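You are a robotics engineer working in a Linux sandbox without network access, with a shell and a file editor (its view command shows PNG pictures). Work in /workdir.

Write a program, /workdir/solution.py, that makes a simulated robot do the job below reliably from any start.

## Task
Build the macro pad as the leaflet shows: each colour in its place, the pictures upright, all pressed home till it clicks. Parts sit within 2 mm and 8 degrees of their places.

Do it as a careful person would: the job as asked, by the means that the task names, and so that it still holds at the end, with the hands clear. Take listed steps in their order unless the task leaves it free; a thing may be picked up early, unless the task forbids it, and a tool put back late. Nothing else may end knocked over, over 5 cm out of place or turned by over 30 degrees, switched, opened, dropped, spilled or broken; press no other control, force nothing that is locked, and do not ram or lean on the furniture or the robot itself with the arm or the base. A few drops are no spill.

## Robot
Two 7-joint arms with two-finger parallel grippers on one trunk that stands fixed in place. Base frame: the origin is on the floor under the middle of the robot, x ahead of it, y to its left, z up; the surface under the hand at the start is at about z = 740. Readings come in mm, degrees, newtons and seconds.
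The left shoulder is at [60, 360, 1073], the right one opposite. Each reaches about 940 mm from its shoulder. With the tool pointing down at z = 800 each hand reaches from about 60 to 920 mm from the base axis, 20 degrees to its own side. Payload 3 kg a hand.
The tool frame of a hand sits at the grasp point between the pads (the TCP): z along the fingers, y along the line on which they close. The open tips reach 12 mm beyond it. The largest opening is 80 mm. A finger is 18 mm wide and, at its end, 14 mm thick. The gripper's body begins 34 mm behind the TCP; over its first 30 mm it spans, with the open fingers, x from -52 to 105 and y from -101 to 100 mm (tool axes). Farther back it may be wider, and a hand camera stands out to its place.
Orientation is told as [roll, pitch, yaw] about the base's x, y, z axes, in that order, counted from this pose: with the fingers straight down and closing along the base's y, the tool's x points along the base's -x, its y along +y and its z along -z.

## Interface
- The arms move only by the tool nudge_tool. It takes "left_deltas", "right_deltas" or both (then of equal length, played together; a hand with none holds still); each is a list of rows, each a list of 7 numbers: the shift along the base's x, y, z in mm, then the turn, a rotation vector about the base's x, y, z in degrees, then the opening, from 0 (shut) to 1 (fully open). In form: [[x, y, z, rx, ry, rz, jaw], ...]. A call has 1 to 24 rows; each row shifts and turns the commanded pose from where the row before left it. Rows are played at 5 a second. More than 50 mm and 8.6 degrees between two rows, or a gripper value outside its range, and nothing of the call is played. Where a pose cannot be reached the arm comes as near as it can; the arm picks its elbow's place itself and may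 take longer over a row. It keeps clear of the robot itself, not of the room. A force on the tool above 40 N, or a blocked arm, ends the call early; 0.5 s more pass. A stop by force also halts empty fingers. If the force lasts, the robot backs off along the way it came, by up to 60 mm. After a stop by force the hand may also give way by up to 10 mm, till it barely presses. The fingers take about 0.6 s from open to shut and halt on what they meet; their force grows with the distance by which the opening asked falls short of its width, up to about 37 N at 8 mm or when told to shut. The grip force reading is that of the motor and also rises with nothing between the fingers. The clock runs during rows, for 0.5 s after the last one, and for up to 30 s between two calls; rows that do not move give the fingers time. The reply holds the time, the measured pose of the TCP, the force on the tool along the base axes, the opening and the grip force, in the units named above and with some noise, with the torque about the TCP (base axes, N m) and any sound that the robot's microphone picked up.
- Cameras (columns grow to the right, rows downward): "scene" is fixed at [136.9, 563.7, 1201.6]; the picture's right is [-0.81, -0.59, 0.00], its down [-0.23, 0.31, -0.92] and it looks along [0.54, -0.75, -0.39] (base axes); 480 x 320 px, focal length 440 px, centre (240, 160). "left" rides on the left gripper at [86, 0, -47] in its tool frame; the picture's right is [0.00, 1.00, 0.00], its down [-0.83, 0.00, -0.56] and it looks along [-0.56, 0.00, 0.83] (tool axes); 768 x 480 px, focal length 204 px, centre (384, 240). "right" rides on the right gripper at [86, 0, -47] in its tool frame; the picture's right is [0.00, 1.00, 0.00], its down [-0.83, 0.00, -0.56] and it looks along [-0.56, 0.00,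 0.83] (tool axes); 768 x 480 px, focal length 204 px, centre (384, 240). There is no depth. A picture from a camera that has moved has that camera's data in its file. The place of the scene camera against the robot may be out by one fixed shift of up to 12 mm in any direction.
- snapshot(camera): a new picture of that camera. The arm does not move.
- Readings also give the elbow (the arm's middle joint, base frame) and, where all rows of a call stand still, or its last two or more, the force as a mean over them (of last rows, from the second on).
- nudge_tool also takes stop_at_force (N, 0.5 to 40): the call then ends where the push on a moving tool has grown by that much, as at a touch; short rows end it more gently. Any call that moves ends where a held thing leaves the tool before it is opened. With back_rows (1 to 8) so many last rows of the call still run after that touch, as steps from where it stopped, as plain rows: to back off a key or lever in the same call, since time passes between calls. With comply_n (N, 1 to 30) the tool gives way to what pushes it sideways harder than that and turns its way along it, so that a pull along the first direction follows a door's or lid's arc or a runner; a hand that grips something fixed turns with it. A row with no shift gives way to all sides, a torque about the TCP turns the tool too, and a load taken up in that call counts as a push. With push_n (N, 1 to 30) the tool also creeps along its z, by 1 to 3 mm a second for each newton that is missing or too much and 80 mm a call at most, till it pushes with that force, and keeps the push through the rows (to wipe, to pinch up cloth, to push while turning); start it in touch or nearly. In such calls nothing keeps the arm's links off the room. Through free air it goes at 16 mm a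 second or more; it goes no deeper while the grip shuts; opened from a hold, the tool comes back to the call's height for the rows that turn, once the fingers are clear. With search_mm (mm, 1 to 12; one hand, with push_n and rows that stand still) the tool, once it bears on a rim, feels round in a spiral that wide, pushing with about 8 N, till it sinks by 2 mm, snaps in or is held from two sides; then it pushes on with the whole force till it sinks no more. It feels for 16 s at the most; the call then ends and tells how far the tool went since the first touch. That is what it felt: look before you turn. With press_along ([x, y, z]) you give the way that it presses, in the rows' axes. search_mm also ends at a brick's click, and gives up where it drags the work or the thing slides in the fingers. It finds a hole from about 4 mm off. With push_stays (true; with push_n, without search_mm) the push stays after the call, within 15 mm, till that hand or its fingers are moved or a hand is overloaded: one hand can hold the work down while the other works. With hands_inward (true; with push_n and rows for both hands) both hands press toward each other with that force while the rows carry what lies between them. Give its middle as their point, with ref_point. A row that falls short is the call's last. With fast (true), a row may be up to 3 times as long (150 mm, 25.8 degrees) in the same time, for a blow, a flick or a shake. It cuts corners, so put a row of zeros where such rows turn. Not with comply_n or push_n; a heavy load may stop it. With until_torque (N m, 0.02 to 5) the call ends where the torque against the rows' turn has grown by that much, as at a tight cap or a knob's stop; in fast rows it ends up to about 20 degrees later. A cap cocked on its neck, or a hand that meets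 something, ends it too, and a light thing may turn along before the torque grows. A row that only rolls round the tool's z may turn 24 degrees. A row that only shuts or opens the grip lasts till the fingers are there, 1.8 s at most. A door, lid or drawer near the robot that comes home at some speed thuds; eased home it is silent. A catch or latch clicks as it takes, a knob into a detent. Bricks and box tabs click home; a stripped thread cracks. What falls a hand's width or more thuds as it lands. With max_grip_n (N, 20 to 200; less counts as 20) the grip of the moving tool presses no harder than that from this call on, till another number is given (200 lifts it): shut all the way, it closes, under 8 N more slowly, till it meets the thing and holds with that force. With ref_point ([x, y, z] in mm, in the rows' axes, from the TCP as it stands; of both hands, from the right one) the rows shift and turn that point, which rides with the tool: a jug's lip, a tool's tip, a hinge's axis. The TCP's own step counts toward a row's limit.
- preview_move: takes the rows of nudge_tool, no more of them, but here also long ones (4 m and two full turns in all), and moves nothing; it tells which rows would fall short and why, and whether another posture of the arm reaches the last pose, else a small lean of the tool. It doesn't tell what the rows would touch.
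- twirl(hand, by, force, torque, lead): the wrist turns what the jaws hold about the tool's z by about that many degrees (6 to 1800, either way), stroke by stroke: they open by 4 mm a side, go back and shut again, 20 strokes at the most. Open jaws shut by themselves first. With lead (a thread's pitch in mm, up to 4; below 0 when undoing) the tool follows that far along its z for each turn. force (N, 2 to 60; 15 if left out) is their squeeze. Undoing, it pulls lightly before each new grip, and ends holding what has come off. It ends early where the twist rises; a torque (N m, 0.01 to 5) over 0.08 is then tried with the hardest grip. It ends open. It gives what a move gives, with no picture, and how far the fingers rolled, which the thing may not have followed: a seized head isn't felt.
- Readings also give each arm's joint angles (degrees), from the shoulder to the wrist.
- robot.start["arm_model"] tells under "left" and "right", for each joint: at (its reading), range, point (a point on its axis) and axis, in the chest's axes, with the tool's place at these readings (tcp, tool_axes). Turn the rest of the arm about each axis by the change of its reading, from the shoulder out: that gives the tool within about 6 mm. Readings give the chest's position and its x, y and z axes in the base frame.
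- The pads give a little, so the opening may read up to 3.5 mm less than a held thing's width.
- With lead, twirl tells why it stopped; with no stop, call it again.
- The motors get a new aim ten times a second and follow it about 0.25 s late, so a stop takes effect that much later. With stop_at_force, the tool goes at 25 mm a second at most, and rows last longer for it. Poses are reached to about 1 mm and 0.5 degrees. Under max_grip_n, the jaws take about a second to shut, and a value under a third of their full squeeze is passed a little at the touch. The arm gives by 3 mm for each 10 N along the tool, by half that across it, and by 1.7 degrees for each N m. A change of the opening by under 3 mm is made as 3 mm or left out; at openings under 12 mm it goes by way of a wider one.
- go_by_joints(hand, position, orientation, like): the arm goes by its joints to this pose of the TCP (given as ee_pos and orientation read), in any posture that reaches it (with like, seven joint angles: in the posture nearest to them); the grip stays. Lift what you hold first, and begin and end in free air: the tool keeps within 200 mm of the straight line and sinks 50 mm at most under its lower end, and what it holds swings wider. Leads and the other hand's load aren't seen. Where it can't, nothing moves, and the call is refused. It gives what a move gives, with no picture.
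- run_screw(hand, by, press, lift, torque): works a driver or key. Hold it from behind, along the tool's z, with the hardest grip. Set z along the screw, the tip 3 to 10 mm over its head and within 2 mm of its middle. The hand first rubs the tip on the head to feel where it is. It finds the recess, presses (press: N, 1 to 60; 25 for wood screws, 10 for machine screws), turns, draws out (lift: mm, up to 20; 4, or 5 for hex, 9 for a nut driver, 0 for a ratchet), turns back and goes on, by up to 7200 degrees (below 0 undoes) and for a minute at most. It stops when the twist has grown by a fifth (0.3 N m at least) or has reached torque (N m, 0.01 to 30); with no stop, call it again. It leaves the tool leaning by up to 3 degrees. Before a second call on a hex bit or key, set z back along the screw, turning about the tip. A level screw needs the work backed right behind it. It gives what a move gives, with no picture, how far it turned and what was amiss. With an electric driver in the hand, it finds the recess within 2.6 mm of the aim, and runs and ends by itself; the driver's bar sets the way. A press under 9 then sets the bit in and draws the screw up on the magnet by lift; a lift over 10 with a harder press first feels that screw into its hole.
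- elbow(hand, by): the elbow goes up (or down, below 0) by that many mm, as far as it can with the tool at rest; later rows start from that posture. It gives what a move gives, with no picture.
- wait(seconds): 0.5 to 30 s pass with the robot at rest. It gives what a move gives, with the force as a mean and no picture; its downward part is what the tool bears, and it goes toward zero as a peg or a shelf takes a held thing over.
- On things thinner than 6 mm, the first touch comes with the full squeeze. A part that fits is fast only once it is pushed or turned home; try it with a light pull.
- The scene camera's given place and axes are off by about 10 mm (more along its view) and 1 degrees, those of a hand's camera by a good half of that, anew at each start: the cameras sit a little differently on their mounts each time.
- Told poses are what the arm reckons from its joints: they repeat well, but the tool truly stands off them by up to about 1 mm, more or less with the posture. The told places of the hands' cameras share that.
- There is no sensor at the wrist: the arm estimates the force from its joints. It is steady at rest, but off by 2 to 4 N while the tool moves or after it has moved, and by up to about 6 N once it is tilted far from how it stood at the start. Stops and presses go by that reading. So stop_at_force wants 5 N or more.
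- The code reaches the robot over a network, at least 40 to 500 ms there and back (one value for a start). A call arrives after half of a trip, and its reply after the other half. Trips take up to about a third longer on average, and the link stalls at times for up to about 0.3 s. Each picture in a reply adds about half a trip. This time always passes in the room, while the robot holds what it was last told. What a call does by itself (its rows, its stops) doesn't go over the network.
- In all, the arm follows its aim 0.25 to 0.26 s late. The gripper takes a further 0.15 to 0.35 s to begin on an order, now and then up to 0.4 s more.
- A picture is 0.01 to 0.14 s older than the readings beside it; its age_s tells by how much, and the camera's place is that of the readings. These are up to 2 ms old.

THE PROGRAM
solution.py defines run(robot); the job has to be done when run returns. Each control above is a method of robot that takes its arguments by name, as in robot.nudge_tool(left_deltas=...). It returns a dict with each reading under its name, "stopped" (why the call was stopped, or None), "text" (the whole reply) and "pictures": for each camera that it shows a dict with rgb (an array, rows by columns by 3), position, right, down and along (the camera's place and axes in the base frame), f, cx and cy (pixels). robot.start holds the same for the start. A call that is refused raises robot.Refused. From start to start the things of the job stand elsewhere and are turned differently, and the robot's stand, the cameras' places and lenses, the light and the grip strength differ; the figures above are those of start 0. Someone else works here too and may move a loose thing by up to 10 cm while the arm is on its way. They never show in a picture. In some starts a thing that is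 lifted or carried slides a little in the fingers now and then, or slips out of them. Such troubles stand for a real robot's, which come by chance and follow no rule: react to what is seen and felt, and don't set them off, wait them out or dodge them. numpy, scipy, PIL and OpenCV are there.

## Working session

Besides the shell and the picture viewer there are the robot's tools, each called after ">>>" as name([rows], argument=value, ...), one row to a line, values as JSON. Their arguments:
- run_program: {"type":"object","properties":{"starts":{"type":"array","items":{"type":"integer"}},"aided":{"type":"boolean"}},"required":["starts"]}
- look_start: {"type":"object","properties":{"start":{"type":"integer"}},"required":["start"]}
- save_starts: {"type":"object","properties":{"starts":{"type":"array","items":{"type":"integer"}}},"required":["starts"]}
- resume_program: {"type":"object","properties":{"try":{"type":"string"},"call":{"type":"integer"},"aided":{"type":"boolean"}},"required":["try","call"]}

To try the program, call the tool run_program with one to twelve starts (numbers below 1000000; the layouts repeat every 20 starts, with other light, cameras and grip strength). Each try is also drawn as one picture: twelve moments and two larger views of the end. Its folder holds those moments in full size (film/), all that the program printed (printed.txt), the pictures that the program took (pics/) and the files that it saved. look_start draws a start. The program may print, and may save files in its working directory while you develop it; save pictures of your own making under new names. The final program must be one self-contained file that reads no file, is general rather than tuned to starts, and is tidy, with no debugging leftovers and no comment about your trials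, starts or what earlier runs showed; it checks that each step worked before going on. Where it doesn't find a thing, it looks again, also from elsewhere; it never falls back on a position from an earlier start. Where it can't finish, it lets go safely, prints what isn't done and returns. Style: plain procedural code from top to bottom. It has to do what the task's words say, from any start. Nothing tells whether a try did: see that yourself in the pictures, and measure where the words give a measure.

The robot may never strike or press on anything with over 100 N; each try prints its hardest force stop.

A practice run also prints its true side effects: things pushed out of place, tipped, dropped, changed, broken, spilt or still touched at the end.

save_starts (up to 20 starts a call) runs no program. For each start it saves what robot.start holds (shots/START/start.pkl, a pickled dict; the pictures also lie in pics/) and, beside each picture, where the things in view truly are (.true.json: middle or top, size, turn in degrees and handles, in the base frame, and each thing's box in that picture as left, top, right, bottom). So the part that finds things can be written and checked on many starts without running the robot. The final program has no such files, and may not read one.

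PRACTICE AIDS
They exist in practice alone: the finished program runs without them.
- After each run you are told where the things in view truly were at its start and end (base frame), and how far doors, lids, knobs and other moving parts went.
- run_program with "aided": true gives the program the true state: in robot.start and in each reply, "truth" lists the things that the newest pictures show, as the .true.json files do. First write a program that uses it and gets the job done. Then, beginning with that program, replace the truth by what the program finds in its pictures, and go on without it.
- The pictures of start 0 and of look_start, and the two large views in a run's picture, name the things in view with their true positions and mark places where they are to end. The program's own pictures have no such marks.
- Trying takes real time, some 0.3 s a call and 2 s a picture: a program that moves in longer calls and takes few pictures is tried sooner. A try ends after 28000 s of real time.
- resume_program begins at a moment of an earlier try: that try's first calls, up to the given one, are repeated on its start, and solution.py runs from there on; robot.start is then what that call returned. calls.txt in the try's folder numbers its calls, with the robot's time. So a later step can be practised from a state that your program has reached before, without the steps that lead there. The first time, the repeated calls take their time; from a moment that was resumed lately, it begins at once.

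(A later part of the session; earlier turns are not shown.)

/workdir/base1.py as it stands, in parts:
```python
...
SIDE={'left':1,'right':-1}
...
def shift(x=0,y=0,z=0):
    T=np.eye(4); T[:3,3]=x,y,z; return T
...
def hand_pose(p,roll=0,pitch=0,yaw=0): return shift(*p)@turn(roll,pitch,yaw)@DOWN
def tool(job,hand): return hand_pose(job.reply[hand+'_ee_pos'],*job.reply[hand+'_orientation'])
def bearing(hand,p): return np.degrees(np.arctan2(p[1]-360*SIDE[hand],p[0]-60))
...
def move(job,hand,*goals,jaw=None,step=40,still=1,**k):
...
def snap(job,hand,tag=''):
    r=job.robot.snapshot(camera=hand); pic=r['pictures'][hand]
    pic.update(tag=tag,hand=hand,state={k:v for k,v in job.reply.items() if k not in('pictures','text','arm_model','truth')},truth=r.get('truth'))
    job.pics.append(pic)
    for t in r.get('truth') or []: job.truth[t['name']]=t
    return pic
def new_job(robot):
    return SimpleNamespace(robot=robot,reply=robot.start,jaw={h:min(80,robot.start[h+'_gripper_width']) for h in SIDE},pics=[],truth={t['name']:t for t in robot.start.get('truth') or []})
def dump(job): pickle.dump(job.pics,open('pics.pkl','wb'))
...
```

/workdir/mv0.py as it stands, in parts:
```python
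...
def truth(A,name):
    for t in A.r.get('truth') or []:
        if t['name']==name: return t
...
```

View /tmp/a.png

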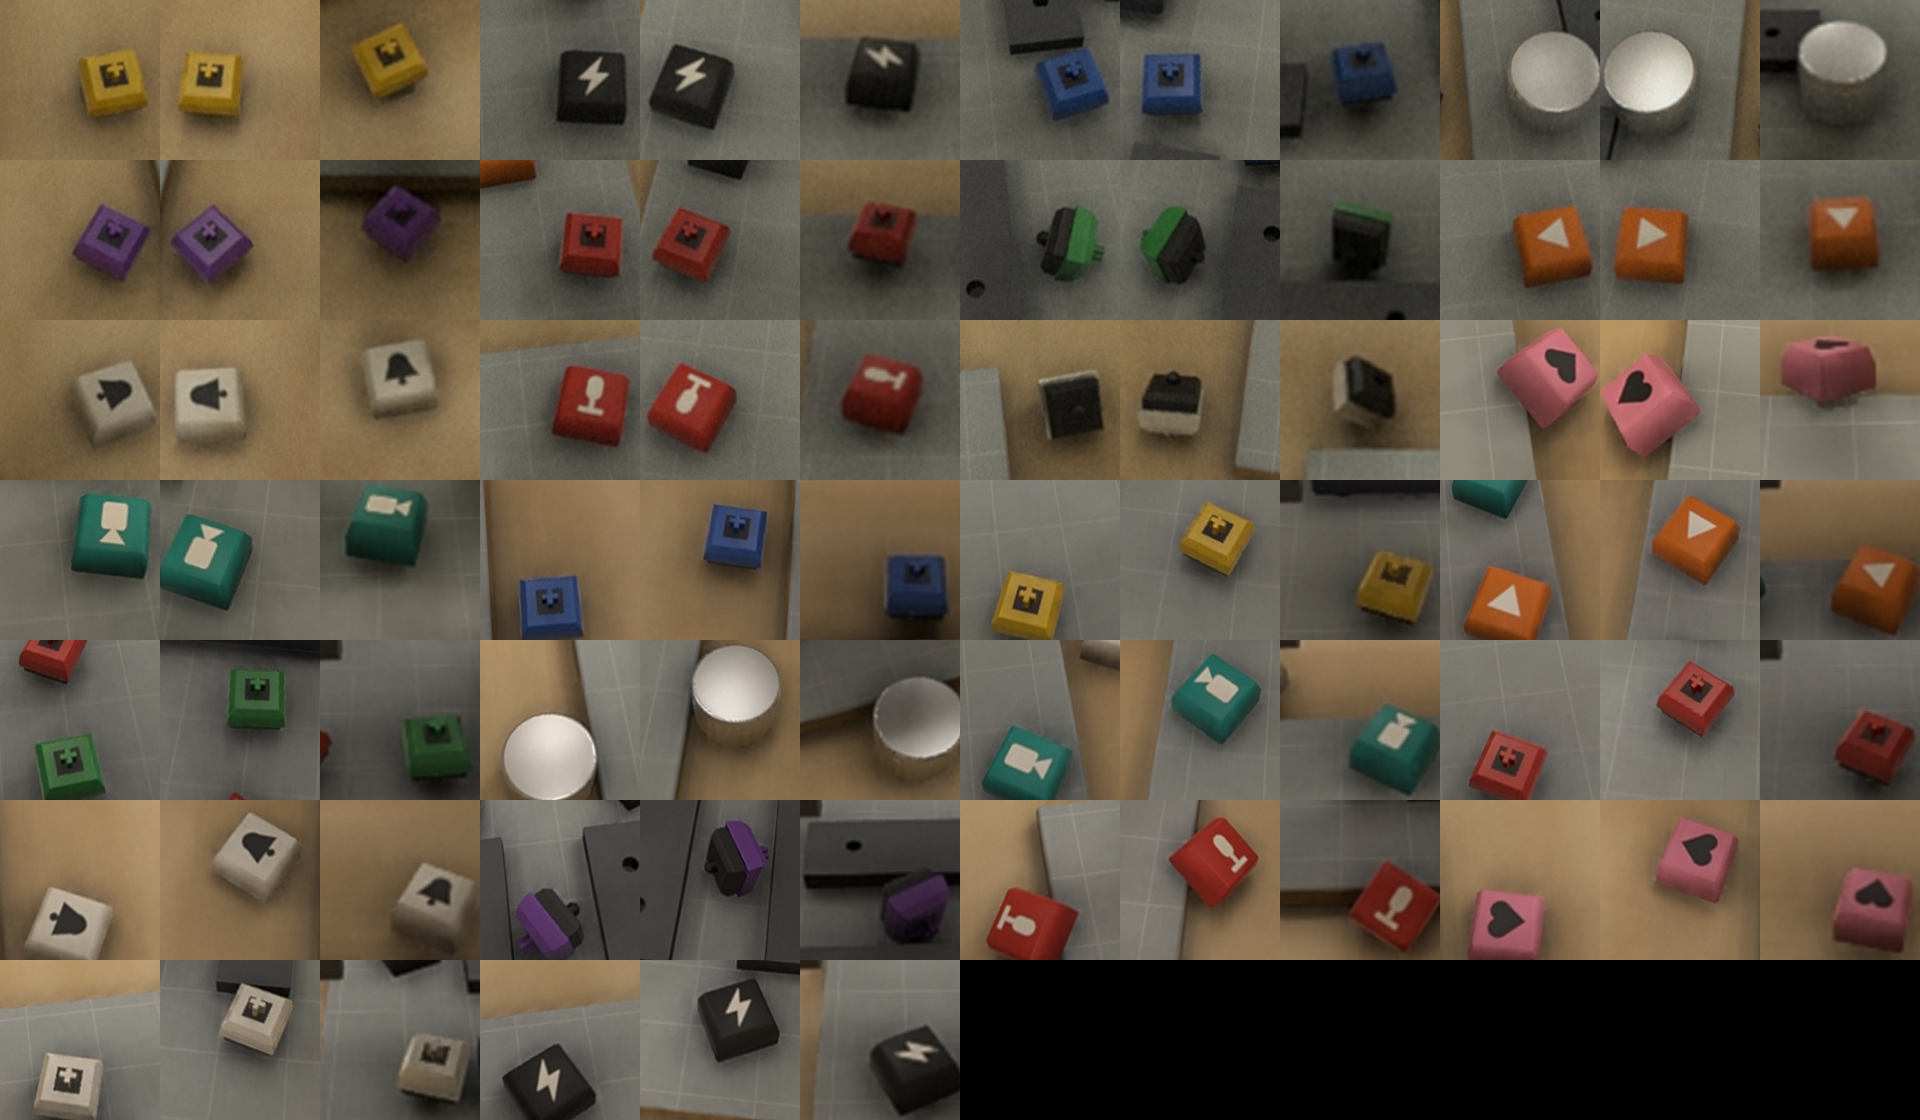

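```bash
cd /workdir; cat > solution.py <<'E'
import sys
sys.path.insert(0,'/workdir')
from base1 import *
def view(P,pitch,yaw,q): return hand_pose(P,0,pitch,yaw)@shift(*(-np.array(q,float)))
def stretch(hand,T):
    S=np.array([60,360*SIDE[hand],1073]); z=T[:3,2]; f=T[:3,3]-S; f[2]=0; f/=np.linalg.norm(f); f[2]=-.45
    u=f-z*(f@z); u/=np.linalg.norm(u)
    return np.linalg.norm(T[:3,3]-207*z-88*u-S)
def clamp(hand,T):
    d=T[:2,3]-[60,360*SIDE[hand]]; d/=np.linalg.norm(d)
    while stretch(hand,T)>700: T=shift(*(-3*d))@T
    return T
def run(robot):
    job=new_job(robot)
    park={h:hand_pose((400,450*SIDE[h],1000)) for h in SIDE}
    move(job,'left',park['left'])
    for hand in ('right','left'):
        s=SIDE[hand]
        move(job,hand,hand_pose((600,40*s,960)),jaw=80,still=2); snap(job,hand,'over')
        b=np.array(job.truth['macro pad base']['centre']); P=np.array([b[0],b[1]-46,757.5]); az=bearing(hand,P)
        for yaw,pitch,q in [(0,-15,(20,0,130)),(0,0,(20,45,60)),(0,0,(60,-45,60)),(90,-20,(0,0,75)),(90,0,(80,-45*s,55)),(90,0,(0,45*s,55)),(90,30,(40,0,80)),(170,25,(40,0,130)),(170,0,(80,45,55)),(170,0,(0,-45,55))]:
            T=clamp(hand,view(P,pitch,az-s*yaw,q)); move(job,hand,T,still=3); snap(job,hand,'cal')
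        for dx,dy in ((-90,90),(110,90),(110,270),(-90,270)):
            move(job,hand,clamp(hand,hand_pose((b[0]+dx,b[1]-20+s*dy,925),0,15,180)@shift(-86,0,47)),still=2); snap(job,hand,'survey')
        for name,t in sorted(job.truth.items(),key=lambda kv:kv[1]['centre'][1]*s):
            c=np.array(job.truth[name]['centre'])
            if not any(k in name for k in('switch','keycap','knob','circuit','macro pad base')): continue
            if (c[1]>0)!=(hand=='left') and 'base' not in name: continue
            big=name in('circuit board','switch plate','macro pad base')
            for q in [(70,45),(70,-45),(0,0)]:
                z=825 if big else 803
                T=clamp(hand,view([c[0],c[1],z],0,180,(*q,0)))
                T[0,3]=min(T[0,3],b[0]+120)
                move(job,hand,T,jaw=40,still=2); snap(job,hand,name)
        T=tool(job,hand); move(job,hand,shift(-60,0,120)@T,park[hand])
    dump(job)
E
```

```text
(no output)
```

>>> run_program(starts=[22,23,24,25,26,27,28,29,30,31,32,33], aided=true)

```text
start 22: the program ran to its end; ended at 179 s after 167 calls; force stops 0; side effects: none; picture: runs/012_start22/film.png
truly, at the start (base frame, mm): circuit board middle [653.0, 115.0, 775.0], turned -90.0 degrees; switch plate middle [751.0, 115.0, 761.0], turned -90.0 degrees; volume knob middle [831.0, 133.0, 751.0], turned 94.0 degrees; red switch middle [681.0, -204.0, 757.0], turned -34.0 degrees; orange play keycap middle [601.0, -169.0, 753.0], turned 111.0 degrees; yellow switch middle [834.0, -36.0, 749.0], turned 46.0 degrees; teal camera keycap middle [598.0, 101.0, 753.0], turned -26.0 degrees; blue switch middle [645.0, -188.0, 757.0], turned 13.0 degrees; white bell keycap middle [643.0, -316.0, 753.0],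 turned -76.0 degrees; green switch middle [688.0, -326.0, 757.0], turned 129.0 degrees; red microphone keycap middle [764.0, -343.0, 753.0], turned -49.0 degrees; white switch middle [602.0, -83.0, 757.0], turned -36.0 degrees; pink heart keycap middle [612.0, -48.0, 753.0], turned -1.0 degrees; purple switch middle [847.0, -217.0, 749.0], turned 13.0 degrees; black flash keycap middle [601.0, -310.0, 753.0], turned 26.0 degrees; macro pad base middle [680.0, -80.0, 760.0], turned -90.0 degrees
truly, at the end (base frame, mm): circuit board middle [653.0, 115.0, 775.0], turned -90.0 degrees; switch plate middle [751.0, 115.0, 761.0], turned -90.0 degrees; volume knob middle [831.0, 133.0, 751.0], turned 94.0 degrees; red switch middle [681.0, -204.0, 757.0], turned -34.0 degrees; orange play keycap middle [601.0, -169.0, 753.0], turned 111.0 degrees; yellow switch middle [834.0, -36.0, 749.0], turned 46.0 degrees; teal camera keycap middle [598.0, 101.0, 753.0], turned -26.0 degrees; blue switch middle [633.0, -276.0, 756.0], turned 32.0 degrees; white bell keycap middle [643.0, -316.0, 753.0], turned -76.0 degrees; green switch middle [688.0, -326.0, 757.0], turned 129.0 degrees; red microphone keycap middle [764.0, -343.0, 753.0], turned -49.0 degrees; white switch middle [602.0, -83.0, 757.0], turned -36.0 degrees; pink heart keycap middle [612.0, -48.0, 753.0], turned -1.0 degrees; purple switch middle [847.0, -217.0, 749.0], turned 13.0 degrees; black flash keycap middle [601.0, -310.0, 753.0], turned 26.0 degrees

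start 23: the program ran to its end; ended at 192 s after 167 calls; force stops 0; side effects: none; picture: runs/012_start23/film.png
truly, at the start (base frame, mm): circuit board middle [653.0, 215.0, 775.0], turned -90.0 degrees; switch plate middle [751.0, 215.0, 761.0], turned -90.0 degrees; volume knob middle [826.0, -98.0, 748.0], turned -111.0 degrees; red switch middle [723.0, -235.0, 756.0], turned -63.0 degrees; orange play keycap middle [576.0, 45.0, 745.0], turned -29.0 degrees; yellow switch middle [774.0, -61.0, 757.0], turned 113.0 degrees; teal camera keycap middle [619.0, 26.0, 753.0], turned -128.0 degrees; blue switch middle [646.0, 119.0, 757.0], turned -9.0 degrees; white bell keycap middle [598.0, -213.0, 753.0], turned 23.0 degrees; green switch middle [679.0, -180.0, 757.0], turned 158.0 degrees; red microphone keycap middle [809.0, -237.0, 753.0], turned 18.0 degrees; white switch middle [579.0, -64.0, 749.0], turned -17.0 degrees; pink heart keycap middle [626.0, -88.0, 753.0], turned 104.0 degrees; purple switch middle [742.0, 122.0, 757.0], turned 40.0 degrees; black flash keycap middle [607.0, -159.0, 753.0], turned 88.0 degrees; macro pad base middle [680.0, 20.0, 760.0], turned -90.0 degrees
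truly, at the end (base frame, mm): circuit board middle [653.0, 215.0, 775.0], turned -90.0 degrees; switch plate middle [751.0, 215.0, 761.0], turned -90.0 degrees; volume knob middle [826.0, -98.0, 748.0], turned -111.0 degrees; red switch middle [723.0, -235.0, 756.0], turned -63.0 degrees; orange play keycap middle [576.0, 45.0, 745.0], turned -29.0 degrees; yellow switch middle [774.0, -61.0, 757.0], turned 113.0 degrees; teal camera keycap middle [619.0, 26.0, 753.0], turned -128.0 degrees; blue switch middle [646.0, 119.0, 757.0], turned -9.0 degrees; white bell keycap middle [598.0, -213.0, 753.0], turned 23.0 degrees; green switch middle [679.0, -180.0, 757.0], turned 158.0 degrees; red microphone keycap middle [809.0, -237.0, 753.0], turned 18.0 degrees; white switch middle [579.0, -64.0, 749.0], turned -17.0 degrees; pink heart keycap middle [626.0, -88.0, 753.0], turned 104.0 degrees; purple switch middle [742.0, 122.0, 757.0], turned 40.0 degrees; black flash keycap middle [607.0, -159.0, 753.0], turned 88.0 degrees

start 24: the program ran to its end; ended at 257 s after 167 calls; force stops 0; side effects: none; picture: runs/012_start24/film.png
truly, at the start (base frame, mm): circuit board middle [553.0, 215.0, 775.0], turned -90.0 degrees; switch plate middle [651.0, 215.0, 761.0], turned -90.0 degrees; volume knob middle [706.0, 80.0, 756.0], turned 34.0 degrees; red switch middle [569.0, -240.0, 757.0], turned 169.0 degrees; orange play keycap middle [476.0, -112.0, 745.0], turned 136.0 degrees; yellow switch middle [739.0, -20.0, 748.0], turned 3.0 degrees; teal camera keycap middle [477.0, -203.0, 745.0], turned 88.0 degrees; blue switch middle [480.0, 181.0, 749.0], turned -157.0 degrees; white bell keycap middle [573.0, -121.0, 753.0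], turned 56.0 degrees; green switch middle [710.0, -207.0, 757.0], turned 116.0 degrees; red microphone keycap middle [498.0, -20.0, 753.0], turned 166.0 degrees; white switch middle [512.0, -209.0, 757.0], turned -164.0 degrees; pink heart keycap middle [509.0, 52.0, 753.0], turned -100.0 degrees; purple switch middle [675.0, -15.0, 757.0], turned 75.0 degrees; black flash keycap middle [651.0, -220.0, 753.0], turned 169.0 degrees; macro pad base middle [580.0, 20.0, 760.0], turned -90.0 degrees
truly, at the end (base frame, mm): circuit board middle [553.0, 215.0, 775.0], turned -90.0 degrees; switch plate middle [651.0, 215.0, 761.0], turned -90.0 degrees; volume knob middle [706.0, 80.0, 756.0], turned 34.0 degrees; red switch middle [569.0, -240.0, 757.0], turned 169.0 degrees; orange play keycap middle [476.0, -112.0, 745.0], turned 136.0 degrees; yellow switch middle [739.0, -20.0, 748.0], turned 3.0 degrees; teal camera keycap middle [477.0, -203.0, 745.0], turned 88.0 degrees; blue switch middle [480.0, 181.0, 749.0], turned -157.0 degrees; white bell keycap middle [573.0, -121.0, 753.0], turned 56.0 degrees; green switch middle [710.0, -207.0, 757.0], turned 116.0 degrees; red microphone keycap middle [498.0, -20.0, 753.0], turned 166.0 degrees; white switch middle [512.0, -209.0, 757.0], turned -164.0 degrees; pink heart keycap middle [509.0, 52.0, 753.0], turned -100.0 degrees; purple switch middle [675.0, -15.0, 757.0], turned 75.0 degrees; black flash keycap middle [651.0, -220.0, 753.0], turned 169.0 degrees

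start 25: the program ran to its end; ended at 190 s after 167 calls; force stops 0; side effects: none; picture: runs/012_start25/film.png
truly, at the start (base frame, mm): circuit board middle [553.0, 215.0, 775.0], turned -90.0 degrees; switch plate middle [651.0, 215.0, 761.0], turned -90.0 degrees; volume knob middle [705.0, -16.0, 756.0], turned 124.0 degrees; red switch middle [479.0, -101.0, 749.0], turned 4.0 degrees; orange play keycap middle [512.0, 85.0, 753.0], turned 12.0 degrees; yellow switch middle [679.0, 108.0, 757.0], turned 135.0 degrees; teal camera keycap middle [478.0, 166.0, 745.0], turned 74.0 degrees; blue switch middle [513.0, 33.0, 757.0], turned -10.0 degrees; white bell keycap middle [552.0, -232.0, 753.0], turned 0.0 degrees; green switch middle [511.0, -62.0, 757.0], turned 92.0 degrees; red microphone keycap middle [550.0, -111.0, 753.0], turned 64.0 degrees; white switch middle [707.0, -227.0, 757.0], turned -155.0 degrees; pink heart keycap middle [744.0, -233.0, 745.0], turned 83.0 degrees; purple switch middle [754.0, -123.0, 748.0], turned 118.0 degrees; black flash keycap middle [589.0, -212.0, 753.0], turned 102.0 degrees; macro pad base middle [580.0, 20.0, 760.0], turned -90.0 degrees
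truly, at the end (base frame, mm): circuit board middle [553.0, 215.0, 775.0], turned -90.0 degrees; switch plate middle [651.0, 215.0, 761.0], turned -90.0 degrees; volume knob middle [705.0, -16.0, 756.0], turned 124.0 degrees; red switch middle [390.0, -64.0, 748.0], turned 34.0 degrees; orange play keycap middle [512.0, 85.0, 753.0], turned 12.0 degrees; yellow switch middle [679.0, 108.0, 757.0], turned 135.0 degrees; teal camera keycap middle [478.0, 166.0, 745.0], turned 74.0 degrees; blue switch middle [513.0, 33.0, 757.0], turned -10.0 degrees; white bell keycap middle [552.0, -232.0, 753.0], turned 0.0 degrees; green switch middle [511.0, -62.0, 757.0], turned 92.0 degrees; red microphone keycap middle [550.0, -111.0, 753.0], turned 64.0 degrees; white switch middle [707.0, -227.0, 757.0], turned -155.0 degrees; pink heart keycap middle [744.0, -233.0, 745.0], turned 83.0 degrees; purple switch middle [754.0, -123.0, 748.0], turned 118.0 degrees; black flash keycap middle [589.0, -212.0, 753.0], turned 102.0 degrees

start 26: the program ran to its end; ended at 187 s after 167 calls; force stops 0; side effects: none; picture: runs/012_start26/film.png
truly, at the start (base frame, mm): circuit board middle [603.0, 165.0, 775.0], turned -90.0 degrees; switch plate middle [701.0, 165.0, 761.0], turned -90.0 degrees; volume knob middle [796.0, -53.0, 748.0], turned 143.0 degrees; red switch middle [804.0, -274.0, 749.0], turned -112.0 degrees; orange play keycap middle [664.0, -292.0, 753.0], turned 47.0 degrees; yellow switch middle [781.0, -120.0, 748.0], turned -79.0 degrees; teal camera keycap middle [552.0, -4.0, 753.0], turned -136.0 degrees; blue switch middle [566.0, -56.0, 757.0], turned -27.0 degrees; white bell keycap middle [559.0, -99.0, 753.0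], turned 72.0 degrees; green switch middle [531.0, -146.0, 749.0], turned 24.0 degrees; red microphone keycap middle [528.0, 58.0, 745.0], turned -42.0 degrees; white switch middle [530.0, -247.0, 748.0], turned 149.0 degrees; pink heart keycap middle [580.0, -288.0, 753.0], turned -156.0 degrees; purple switch middle [717.0, -105.0, 757.0], turned -37.0 degrees; black flash keycap middle [649.0, 123.0, 753.0], turned 5.0 degrees; macro pad base middle [630.0, -30.0, 760.0], turned -90.0 degrees
truly, at the end (base frame, mm): circuit board middle [603.0, 165.0, 775.0], turned -90.0 degrees; switch plate middle [701.0, 165.0, 761.0], turned -90.0 degrees; volume knob middle [796.0, -53.0, 748.0], turned 143.0 degrees; red switch middle [804.0, -274.0, 749.0], turned -112.0 degrees; orange play keycap middle [664.0, -292.0, 753.0], turned 47.0 degrees; yellow switch middle [781.0, -120.0, 748.0], turned -79.0 degrees; teal camera keycap middle [552.0, -4.0, 753.0], turned -136.0 degrees; blue switch middle [566.0, -56.0, 757.0], turned -27.0 degrees; white bell keycap middle [559.0, -99.0, 753.0], turned 72.0 degrees; green switch middle [531.0, -146.0, 749.0], turned 24.0 degrees; red microphone keycap middle [528.0, 58.0, 745.0], turned -42.0 degrees; white switch middle [530.0, -247.0, 748.0], turned 149.0 degrees; pink heart keycap middle [580.0, -288.0, 753.0], turned -156.0 degrees; purple switch middle [717.0, -105.0, 757.0], turned -37.0 degrees; black flash keycap middle [649.0, 123.0, 753.0], turned 5.0 degrees

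start 27: the program ran to its end; ended at 182 s after 167 calls; force stops 0; side effects: none; picture: runs/012_start27/film.png
truly, at the start (base frame, mm): circuit board middle [553.0, 115.0, 775.0], turned -90.0 degrees; switch plate middle [651.0, 115.0, 761.0], turned -90.0 degrees; volume knob middle [710.0, -234.0, 756.0], turned -99.0 degrees; red switch middle [485.0, -193.0, 749.0], turned -10.0 degrees; orange play keycap middle [529.0, -267.0, 753.0], turned 116.0 degrees; yellow switch middle [748.0, -187.0, 749.0], turned 24.0 degrees; teal camera keycap middle [475.0, -295.0, 745.0], turned 174.0 degrees; blue switch middle [706.0, -336.0, 757.0], turned 102.0 degrees; white bell keycap middle [470.0, -118.0, 745.0], turned -4.0 degrees; green switch middle [563.0, -337.0, 757.0], turned 9.0 degrees; red microphone keycap middle [598.0, 40.0, 753.0], turned 87.0 degrees; white switch middle [745.0, -329.0, 749.0], turned -166.0 degrees; pink heart keycap middle [496.0, 63.0, 753.0], turned 2.0 degrees; purple switch middle [675.0, -183.0, 756.0], turned 106.0 degrees; black flash keycap middle [484.0, -84.0, 745.0], turned -81.0 degrees; macro pad base middle [580.0, -80.0, 760.0], turned -90.0 degrees
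truly, at the end (base frame, mm): circuit board middle [553.0, 115.0, 775.0], turned -90.0 degrees; switch plate middle [651.0, 115.0, 761.0], turned -90.0 degrees; volume knob middle [710.0, -234.0, 756.0], turned -99.0 degrees; red switch middle [485.0, -193.0, 749.0], turned -10.0 degrees; orange play keycap middle [529.0, -267.0, 753.0], turned 116.0 degrees; yellow switch middle [748.0, -187.0, 749.0], turned 24.0 degrees; teal camera keycap middle [475.0, -295.0, 745.0], turned 174.0 degrees; blue switch middle [706.0, -336.0, 757.0], turned 102.0 degrees; white bell keycap middle [470.0, -118.0, 745.0], turned -4.0 degrees; green switch middle [563.0, -337.0, 757.0], turned 9.0 degrees; red microphone keycap middle [598.0, 40.0, 753.0], turned 87.0 degrees; white switch middle [745.0, -329.0, 749.0], turned -166.0 degrees; pink heart keycap middle [496.0, 63.0, 753.0], turned 2.0 degrees; purple switch middle [675.0, -183.0, 756.0], turned 106.0 degrees; black flash keycap middle [484.0, -84.0, 745.0], turned -81.0 degrees; teal t-shirt middle [630.0, 670.0, 742.0], its own corners (two of the hem, then the upper outer ends) [[263.0, 919.0, 742.0], [263.0, 421.0, 742.0], [812.0, 308.0, 741.0], [811.0, 1033.0, 741.0]], the middle of its top edge [943.0, 670.0, 742.0], 100% lying open

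start 28: the program ran to its end; ended at 194 s after 167 calls; force stops 0; side effects: none; picture: runs/012_start28/film.png
truly, at the start (base frame, mm): circuit board middle [553.0, 215.0, 775.0], turned -90.0 degrees; switch plate middle [651.0, 215.0, 761.0], turned -90.0 degrees; volume knob middle [652.0, 97.0, 756.0], turned -74.0 degrees; red switch middle [595.0, -82.0, 757.0], turned -20.0 degrees; orange play keycap middle [634.0, -240.0, 753.0], turned -109.0 degrees; yellow switch middle [733.0, -92.0, 749.0], turned -101.0 degrees; teal camera keycap middle [527.0, -110.0, 753.0], turned -180.0 degrees; blue switch middle [479.0, -25.0, 748.0], turned 174.0 degrees; white bell keycap middle [701.0, -215.0, 753.0], turned -30.0 degrees; green switch middle [475.0, -193.0, 749.0], turned -64.0 degrees; red microphone keycap middle [528.0, -244.0, 753.0], turned 87.0 degrees; white switch middle [586.0, -144.0, 757.0], turned 176.0 degrees; pink heart keycap middle [484.0, 51.0, 745.0], turned -176.0 degrees; purple switch middle [738.0, 97.0, 749.0], turned 9.0 degrees; black flash keycap middle [543.0, -164.0, 753.0], turned -47.0 degrees; macro pad base middle [580.0, 20.0, 760.0], turned -90.0 degrees
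truly, at the end (base frame, mm): circuit board middle [553.0, 215.0, 775.0], turned -90.0 degrees; switch plate middle [651.0, 215.0, 761.0], turned -90.0 degrees; volume knob middle [652.0, 97.0, 756.0], turned -74.0 degrees; red switch middle [595.0, -82.0, 757.0], turned -20.0 degrees; orange play keycap middle [634.0, -240.0, 753.0], turned -109.0 degrees; yellow switch middle [733.0, -92.0, 749.0], turned -101.0 degrees; teal camera keycap middle [527.0, -110.0, 753.0], turned -180.0 degrees; blue switch middle [479.0, -25.0, 748.0], turned 174.0 degrees; white bell keycap middle [701.0, -215.0, 753.0], turned -30.0 degrees; green switch middle [475.0, -193.0, 749.0], turned -64.0 degrees; red microphone keycap middle [528.0, -244.0, 753.0], turned 87.0 degrees; white switch middle [586.0, -144.0, 757.0], turned 176.0 degrees; pink heart keycap middle [484.0, 51.0, 745.0], turned -176.0 degrees; purple switch middle [738.0, 97.0, 749.0], turned 9.0 degrees; black flash keycap middle [592.0, -196.0, 753.0], turned -44.0 degrees

start 29: the program ran to its end; ended at 235 s after 167 calls; force stops 0; side effects: none; picture: runs/012_start29/film.png
truly, at the start (base frame, mm): circuit board middle [553.0, 165.0, 775.0], turned -90.0 degrees; switch plate middle [651.0, 165.0, 761.0], turned -90.0 degrees; volume knob middle [682.0, 52.0, 756.0], turned 118.0 degrees; red switch middle [621.0, -181.0, 763.0], turned -54.0 degrees; orange play keycap middle [585.0, -183.0, 753.0], turned 130.0 degrees; yellow switch middle [747.0, -135.0, 749.0], turned 107.0 degrees; teal camera keycap middle [490.0, -259.0, 751.0], turned 69.0 degrees; blue switch middle [502.0, -59.0, 757.0], turned 59.0 degrees; white bell keycap middle [502.0, -14.0,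 753.0], turned -168.0 degrees; green switch middle [537.0, -266.0, 757.0], turned 94.0 degrees; red microphone keycap middle [491.0, 55.0, 752.0], turned 119.0 degrees; white switch middle [564.0, -219.0, 757.0], turned 112.0 degrees; pink heart keycap middle [482.0, -170.0, 749.0], turned -111.0 degrees; purple switch middle [748.0, -24.0, 749.0], turned -16.0 degrees; black flash keycap middle [488.0, -120.0, 750.0], turned -95.0 degrees; macro pad base middle [580.0, -30.0, 760.0], turned -90.0 degrees
truly, at the end (base frame, mm): circuit board middle [553.0, 165.0, 775.0], turned -90.0 degrees; switch plate middle [651.0, 165.0, 761.0], turned -90.0 degrees; volume knob middle [682.0, 52.0, 756.0], turned 118.0 degrees; red switch middle [621.0, -181.0, 763.0], turned -54.0 degrees; orange play keycap middle [585.0, -183.0, 753.0], turned 130.0 degrees; yellow switch middle [747.0, -135.0, 749.0], turned 107.0 degrees; teal camera keycap middle [490.0, -259.0, 751.0], turned 69.0 degrees; blue switch middle [502.0, -59.0, 757.0], turned 59.0 degrees; white bell keycap middle [502.0, -14.0, 753.0], turned -168.0 degrees; green switch middle [537.0, -266.0, 757.0], turned 94.0 degrees; red microphone keycap middle [491.0, 55.0, 752.0], turned 119.0 degrees; white switch middle [564.0, -219.0, 757.0], turned 112.0 degrees; pink heart keycap middle [482.0, -170.0, 749.0], turned -111.0 degrees; purple switch middle [748.0, -24.0, 749.0], turned -16.0 degrees; black flash keycap middle [488.0, -120.0, 750.0], turned -95.0 degrees; teal t-shirt middle [630.0, 720.0, 742.0], its own corners (two of the hem, then the upper outer ends) [[262.0, 969.0, 742.0], [263.0, 471.0, 742.0], [812.0, 358.0, 741.0], [811.0, 1083.0, 741.0]], the middle of its top edge [943.0, 720.0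, 742.0], 100% lying open

start 30: the program ran to its end; ended at 181 s after 167 calls; force stops 0; side effects: none; picture: runs/012_start30/film.png
truly, at the start (base frame, mm): circuit board middle [603.0, 115.0, 775.0], turned -90.0 degrees; switch plate middle [701.0, 115.0, 761.0], turned -90.0 degrees; volume knob middle [751.0, -141.0, 756.0], turned 31.0 degrees; red switch middle [536.0, -196.0, 749.0], turned 87.0 degrees; orange play keycap middle [529.0, -156.0, 745.0], turned 3.0 degrees; yellow switch middle [756.0, -292.0, 757.0], turned -126.0 degrees; teal camera keycap middle [562.0, 9.0, 753.0], turned 176.0 degrees; blue switch middle [532.0, -339.0, 749.0], turned -57.0 degrees; white bell keycap middle [607.0, -210.0, 753.0], turned -96.0 degrees; green switch middle [637.0, -306.0, 757.0], turned -94.0 degrees; red microphone keycap middle [705.0, -338.0, 753.0], turned 113.0 degrees; white switch middle [507.0, -42.0, 748.0], turned -2.0 degrees; pink heart keycap middle [645.0, -245.0, 753.0], turned -178.0 degrees; purple switch middle [764.0, -3.0, 757.0], turned -47.0 degrees; black flash keycap middle [564.0, -158.0, 753.0], turned 32.0 degrees; macro pad base middle [630.0, -80.0, 760.0], turned -90.0 degrees
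truly, at the end (base frame, mm): circuit board middle [603.0, 115.0, 775.0], turned -90.0 degrees; switch plate middle [701.0, 115.0, 761.0], turned -90.0 degrees; volume knob middle [751.0, -141.0, 756.0], turned 31.0 degrees; red switch middle [536.0, -196.0, 749.0], turned 87.0 degrees; orange play keycap middle [495.0, -117.0, 745.0], turned -1.0 degrees; yellow switch middle [756.0, -292.0, 757.0], turned -126.0 degrees; teal camera keycap middle [562.0, 9.0, 753.0], turned 176.0 degrees; blue switch middle [532.0, -339.0, 749.0], turned -57.0 degrees; white bell keycap middle [607.0, -210.0, 753.0], turned -96.0 degrees; green switch middle [637.0, -306.0, 757.0], turned -94.0 degrees; red microphone keycap middle [705.0, -338.0, 753.0], turned 113.0 degrees; white switch middle [507.0, -42.0, 748.0], turned -2.0 degrees; pink heart keycap middle [645.0, -245.0, 753.0], turned -178.0 degrees; purple switch middle [764.0, -3.0, 757.0], turned -47.0 degrees; black flash keycap middle [564.0, -158.0, 753.0], turned 32.0 degrees; teal t-shirt middle [680.0, 670.0, 742.0], its own corners (two of the hem, then the upper outer ends) [[313.0, 919.0, 742.0], [313.0, 421.0, 742.0], [862.0, 308.0, 741.0], [861.0, 1033.0, 741.0]], the middle of its top edge [993.0, 670.0, 742.0], 100% lying open

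start 31: the program ran to its end; ended at 189 s after 167 calls; force stops 0; side effects: none; picture: runs/012_start31/film.png
truly, at the start (base frame, mm): circuit board middle [603.0, 315.0, 775.0], turned -90.0 degrees; switch plate middle [701.0, 315.0, 761.0], turned -90.0 degrees; volume knob middle [796.0, 185.0, 748.0], turned -17.0 degrees; red switch middle [528.0, -1.0, 748.0], turned 8.0 degrees; orange play keycap middle [579.0, 223.0, 753.0], turned 26.0 degrees; yellow switch middle [776.0, 235.0, 749.0], turned -18.0 degrees; teal camera keycap middle [644.0, -108.0, 753.0], turned -165.0 degrees; blue switch middle [562.0, 143.0, 757.0], turned -68.0 degrees; white bell keycap middle [564.0, 61.0, 753.0], turned 37.0 degrees; green switch middle [692.0, -144.0, 757.0], turned -80.0 degrees; red microphone keycap middle [599.0, -144.0, 753.0], turned 87.0 degrees; white switch middle [535.0, 104.0, 749.0], turned 22.0 degrees; pink heart keycap middle [597.0, -110.0, 753.0], turned -174.0 degrees; purple switch middle [781.0, -64.0, 749.0], turned -11.0 degrees; black flash keycap middle [612.0, 5.0, 753.0], turned 76.0 degrees; macro pad base middle [630.0, 120.0, 760.0], turned -90.0 degrees
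truly, at the end (base frame, mm): circuit board middle [603.0, 315.0, 775.0], turned -90.0 degrees; switch plate middle [701.0, 315.0, 761.0], turned -90.0 degrees; volume knob middle [796.0, 185.0, 748.0], turned -17.0 degrees; red switch middle [528.0, -1.0, 748.0], turned 8.0 degrees; orange play keycap middle [579.0, 223.0, 753.0], turned 26.0 degrees; yellow switch middle [776.0, 235.0, 749.0], turned -18.0 degrees; teal camera keycap middle [644.0, -108.0, 753.0], turned -165.0 degrees; blue switch middle [562.0, 143.0, 757.0], turned -68.0 degrees; white bell keycap middle [577.0, 2.0, 753.0], turned 59.0 degrees; green switch middle [692.0, -144.0, 757.0], turned -80.0 degrees; red microphone keycap middle [599.0, -144.0, 753.0], turned 87.0 degrees; white switch middle [535.0, 104.0, 749.0], turned 22.0 degrees; pink heart keycap middle [597.0, -110.0, 753.0], turned -174.0 degrees; purple switch middle [781.0, -64.0, 749.0], turned -11.0 degrees; black flash keycap middle [612.0, 5.0, 753.0], turned 76.0 degrees

start 32: the program ran to its end; ended at 182 s after 167 calls; force stops 0; side effects: none; picture: runs/012_start32/film.png
truly, at the start (base frame, mm): circuit board middle [653.0, 265.0, 775.0], turned -90.0 degrees; switch plate middle [751.0, 265.0, 761.0], turned -90.0 degrees; volume knob middle [776.0, -20.0, 756.0], turned -148.0 degrees; red switch middle [574.0, -108.0, 748.0], turned -104.0 degrees; orange play keycap middle [587.0, -67.0, 750.0], turned -170.0 degrees; yellow switch middle [838.0, 21.0, 748.0], turned -4.0 degrees; teal camera keycap middle [639.0, -155.0, 753.0], turned 92.0 degrees; blue switch middle [661.0, -63.0, 757.0], turned -89.0 degrees; white bell keycap middle [617.0, 53.0, 753.0], turned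 -138.0 degrees; green switch middle [849.0, -185.0, 749.0], turned 158.0 degrees; red microphone keycap middle [598.0, 132.0, 753.0], turned 6.0 degrees; white switch middle [694.0, -29.0, 757.0], turned -91.0 degrees; pink heart keycap middle [598.0, -28.0, 753.0], turned 92.0 degrees; purple switch middle [830.0, -81.0, 749.0], turned -173.0 degrees; black flash keycap middle [581.0, -185.0, 745.0], turned 122.0 degrees; macro pad base middle [680.0, 70.0, 760.0], turned -90.0 degrees
truly, at the end (base frame, mm): circuit board middle [653.0, 265.0, 775.0], turned -90.0 degrees; switch plate middle [751.0, 265.0, 761.0], turned -90.0 degrees; volume knob middle [776.0, -20.0, 756.0], turned -148.0 degrees; red switch middle [574.0, -108.0, 748.0], turned -104.0 degrees; orange play keycap middle [587.0, -67.0, 750.0], turned -170.0 degrees; yellow switch middle [838.0, 21.0, 748.0], turned -4.0 degrees; teal camera keycap middle [639.0, -155.0, 753.0], turned 92.0 degrees; blue switch middle [661.0, -63.0, 757.0], turned -89.0 degrees; white bell keycap middle [617.0, 53.0, 753.0], turned -138.0 degrees; green switch middle [849.0, -185.0, 749.0], turned 158.0 degrees; red microphone keycap middle [598.0, 132.0, 753.0], turned 6.0 degrees; white switch middle [694.0, -29.0, 757.0], turned -91.0 degrees; pink heart keycap middle [598.0, -28.0, 753.0], turned 92.0 degrees; purple switch middle [830.0, -81.0, 749.0], turned -173.0 degrees; black flash keycap middle [581.0, -185.0, 745.0], turned 122.0 degrees

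start 33: the program ran to its end; ended at 205 s after 167 calls; force stops 0; side effects: none; picture: runs/012_start33/film.png
truly, at the start (base frame, mm): circuit board middle [653.0, 215.0, 775.0], turned -90.0 degrees; switch plate middle [751.0, 215.0, 761.0], turned -90.0 degrees; volume knob middle [832.0, -86.0, 748.0], turned -138.0 degrees; red switch middle [604.0, 2.0, 757.0], turned -120.0 degrees; orange play keycap middle [608.0, -58.0, 753.0], turned -173.0 degrees; yellow switch middle [739.0, -50.0, 757.0], turned -166.0 degrees; teal camera keycap middle [590.0, 54.0, 751.0], turned -155.0 degrees; blue switch middle [810.0, -237.0, 757.0], turned -55.0 degrees; white bell keycap middle [603.0, -193.0, 753.0], turned -38.0 degrees; green switch middle [683.0, -211.0, 757.0], turned 123.0 degrees; red microphone keycap middle [646.0, -220.0, 753.0], turned -97.0 degrees; white switch middle [697.0, -167.0, 757.0], turned 14.0 degrees; pink heart keycap middle [721.0, -237.0, 753.0], turned -25.0 degrees; purple switch middle [845.0, -140.0, 749.0], turned 37.0 degrees; black flash keycap middle [657.0, -129.0, 753.0], turned 158.0 degrees; macro pad base middle [680.0, 20.0, 760.0], turned -90.0 degrees
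truly, at the end (base frame, mm): circuit board middle [653.0, 215.0, 775.0], turned -90.0 degrees; switch plate middle [751.0, 215.0, 761.0], turned -90.0 degrees; volume knob middle [832.0, -86.0, 748.0], turned -138.0 degrees; red switch middle [604.0, 2.0, 757.0], turned -120.0 degrees; orange play keycap middle [608.0, -58.0, 753.0], turned -173.0 degrees; yellow switch middle [739.0, -50.0, 757.0], turned -166.0 degrees; teal camera keycap middle [590.0, 54.0, 751.0], turned -155.0 degrees; blue switch middle [810.0, -237.0, 757.0], turned -55.0 degrees; white bell keycap middle [603.0, -193.0, 753.0], turned -38.0 degrees; green switch middle [683.0, -211.0, 757.0], turned 123.0 degrees; red microphone keycap middle [646.0, -220.0, 753.0], turned -97.0 degrees; white switch middle [697.0, -167.0, 757.0], turned 14.0 degrees; pink heart keycap middle [721.0, -237.0, 753.0], turned -25.0 degrees; purple switch middle [845.0, -140.0, 749.0], turned 37.0 degrees; black flash keycap middle [657.0, -129.0, 753.0], turned 158.0 degrees
```

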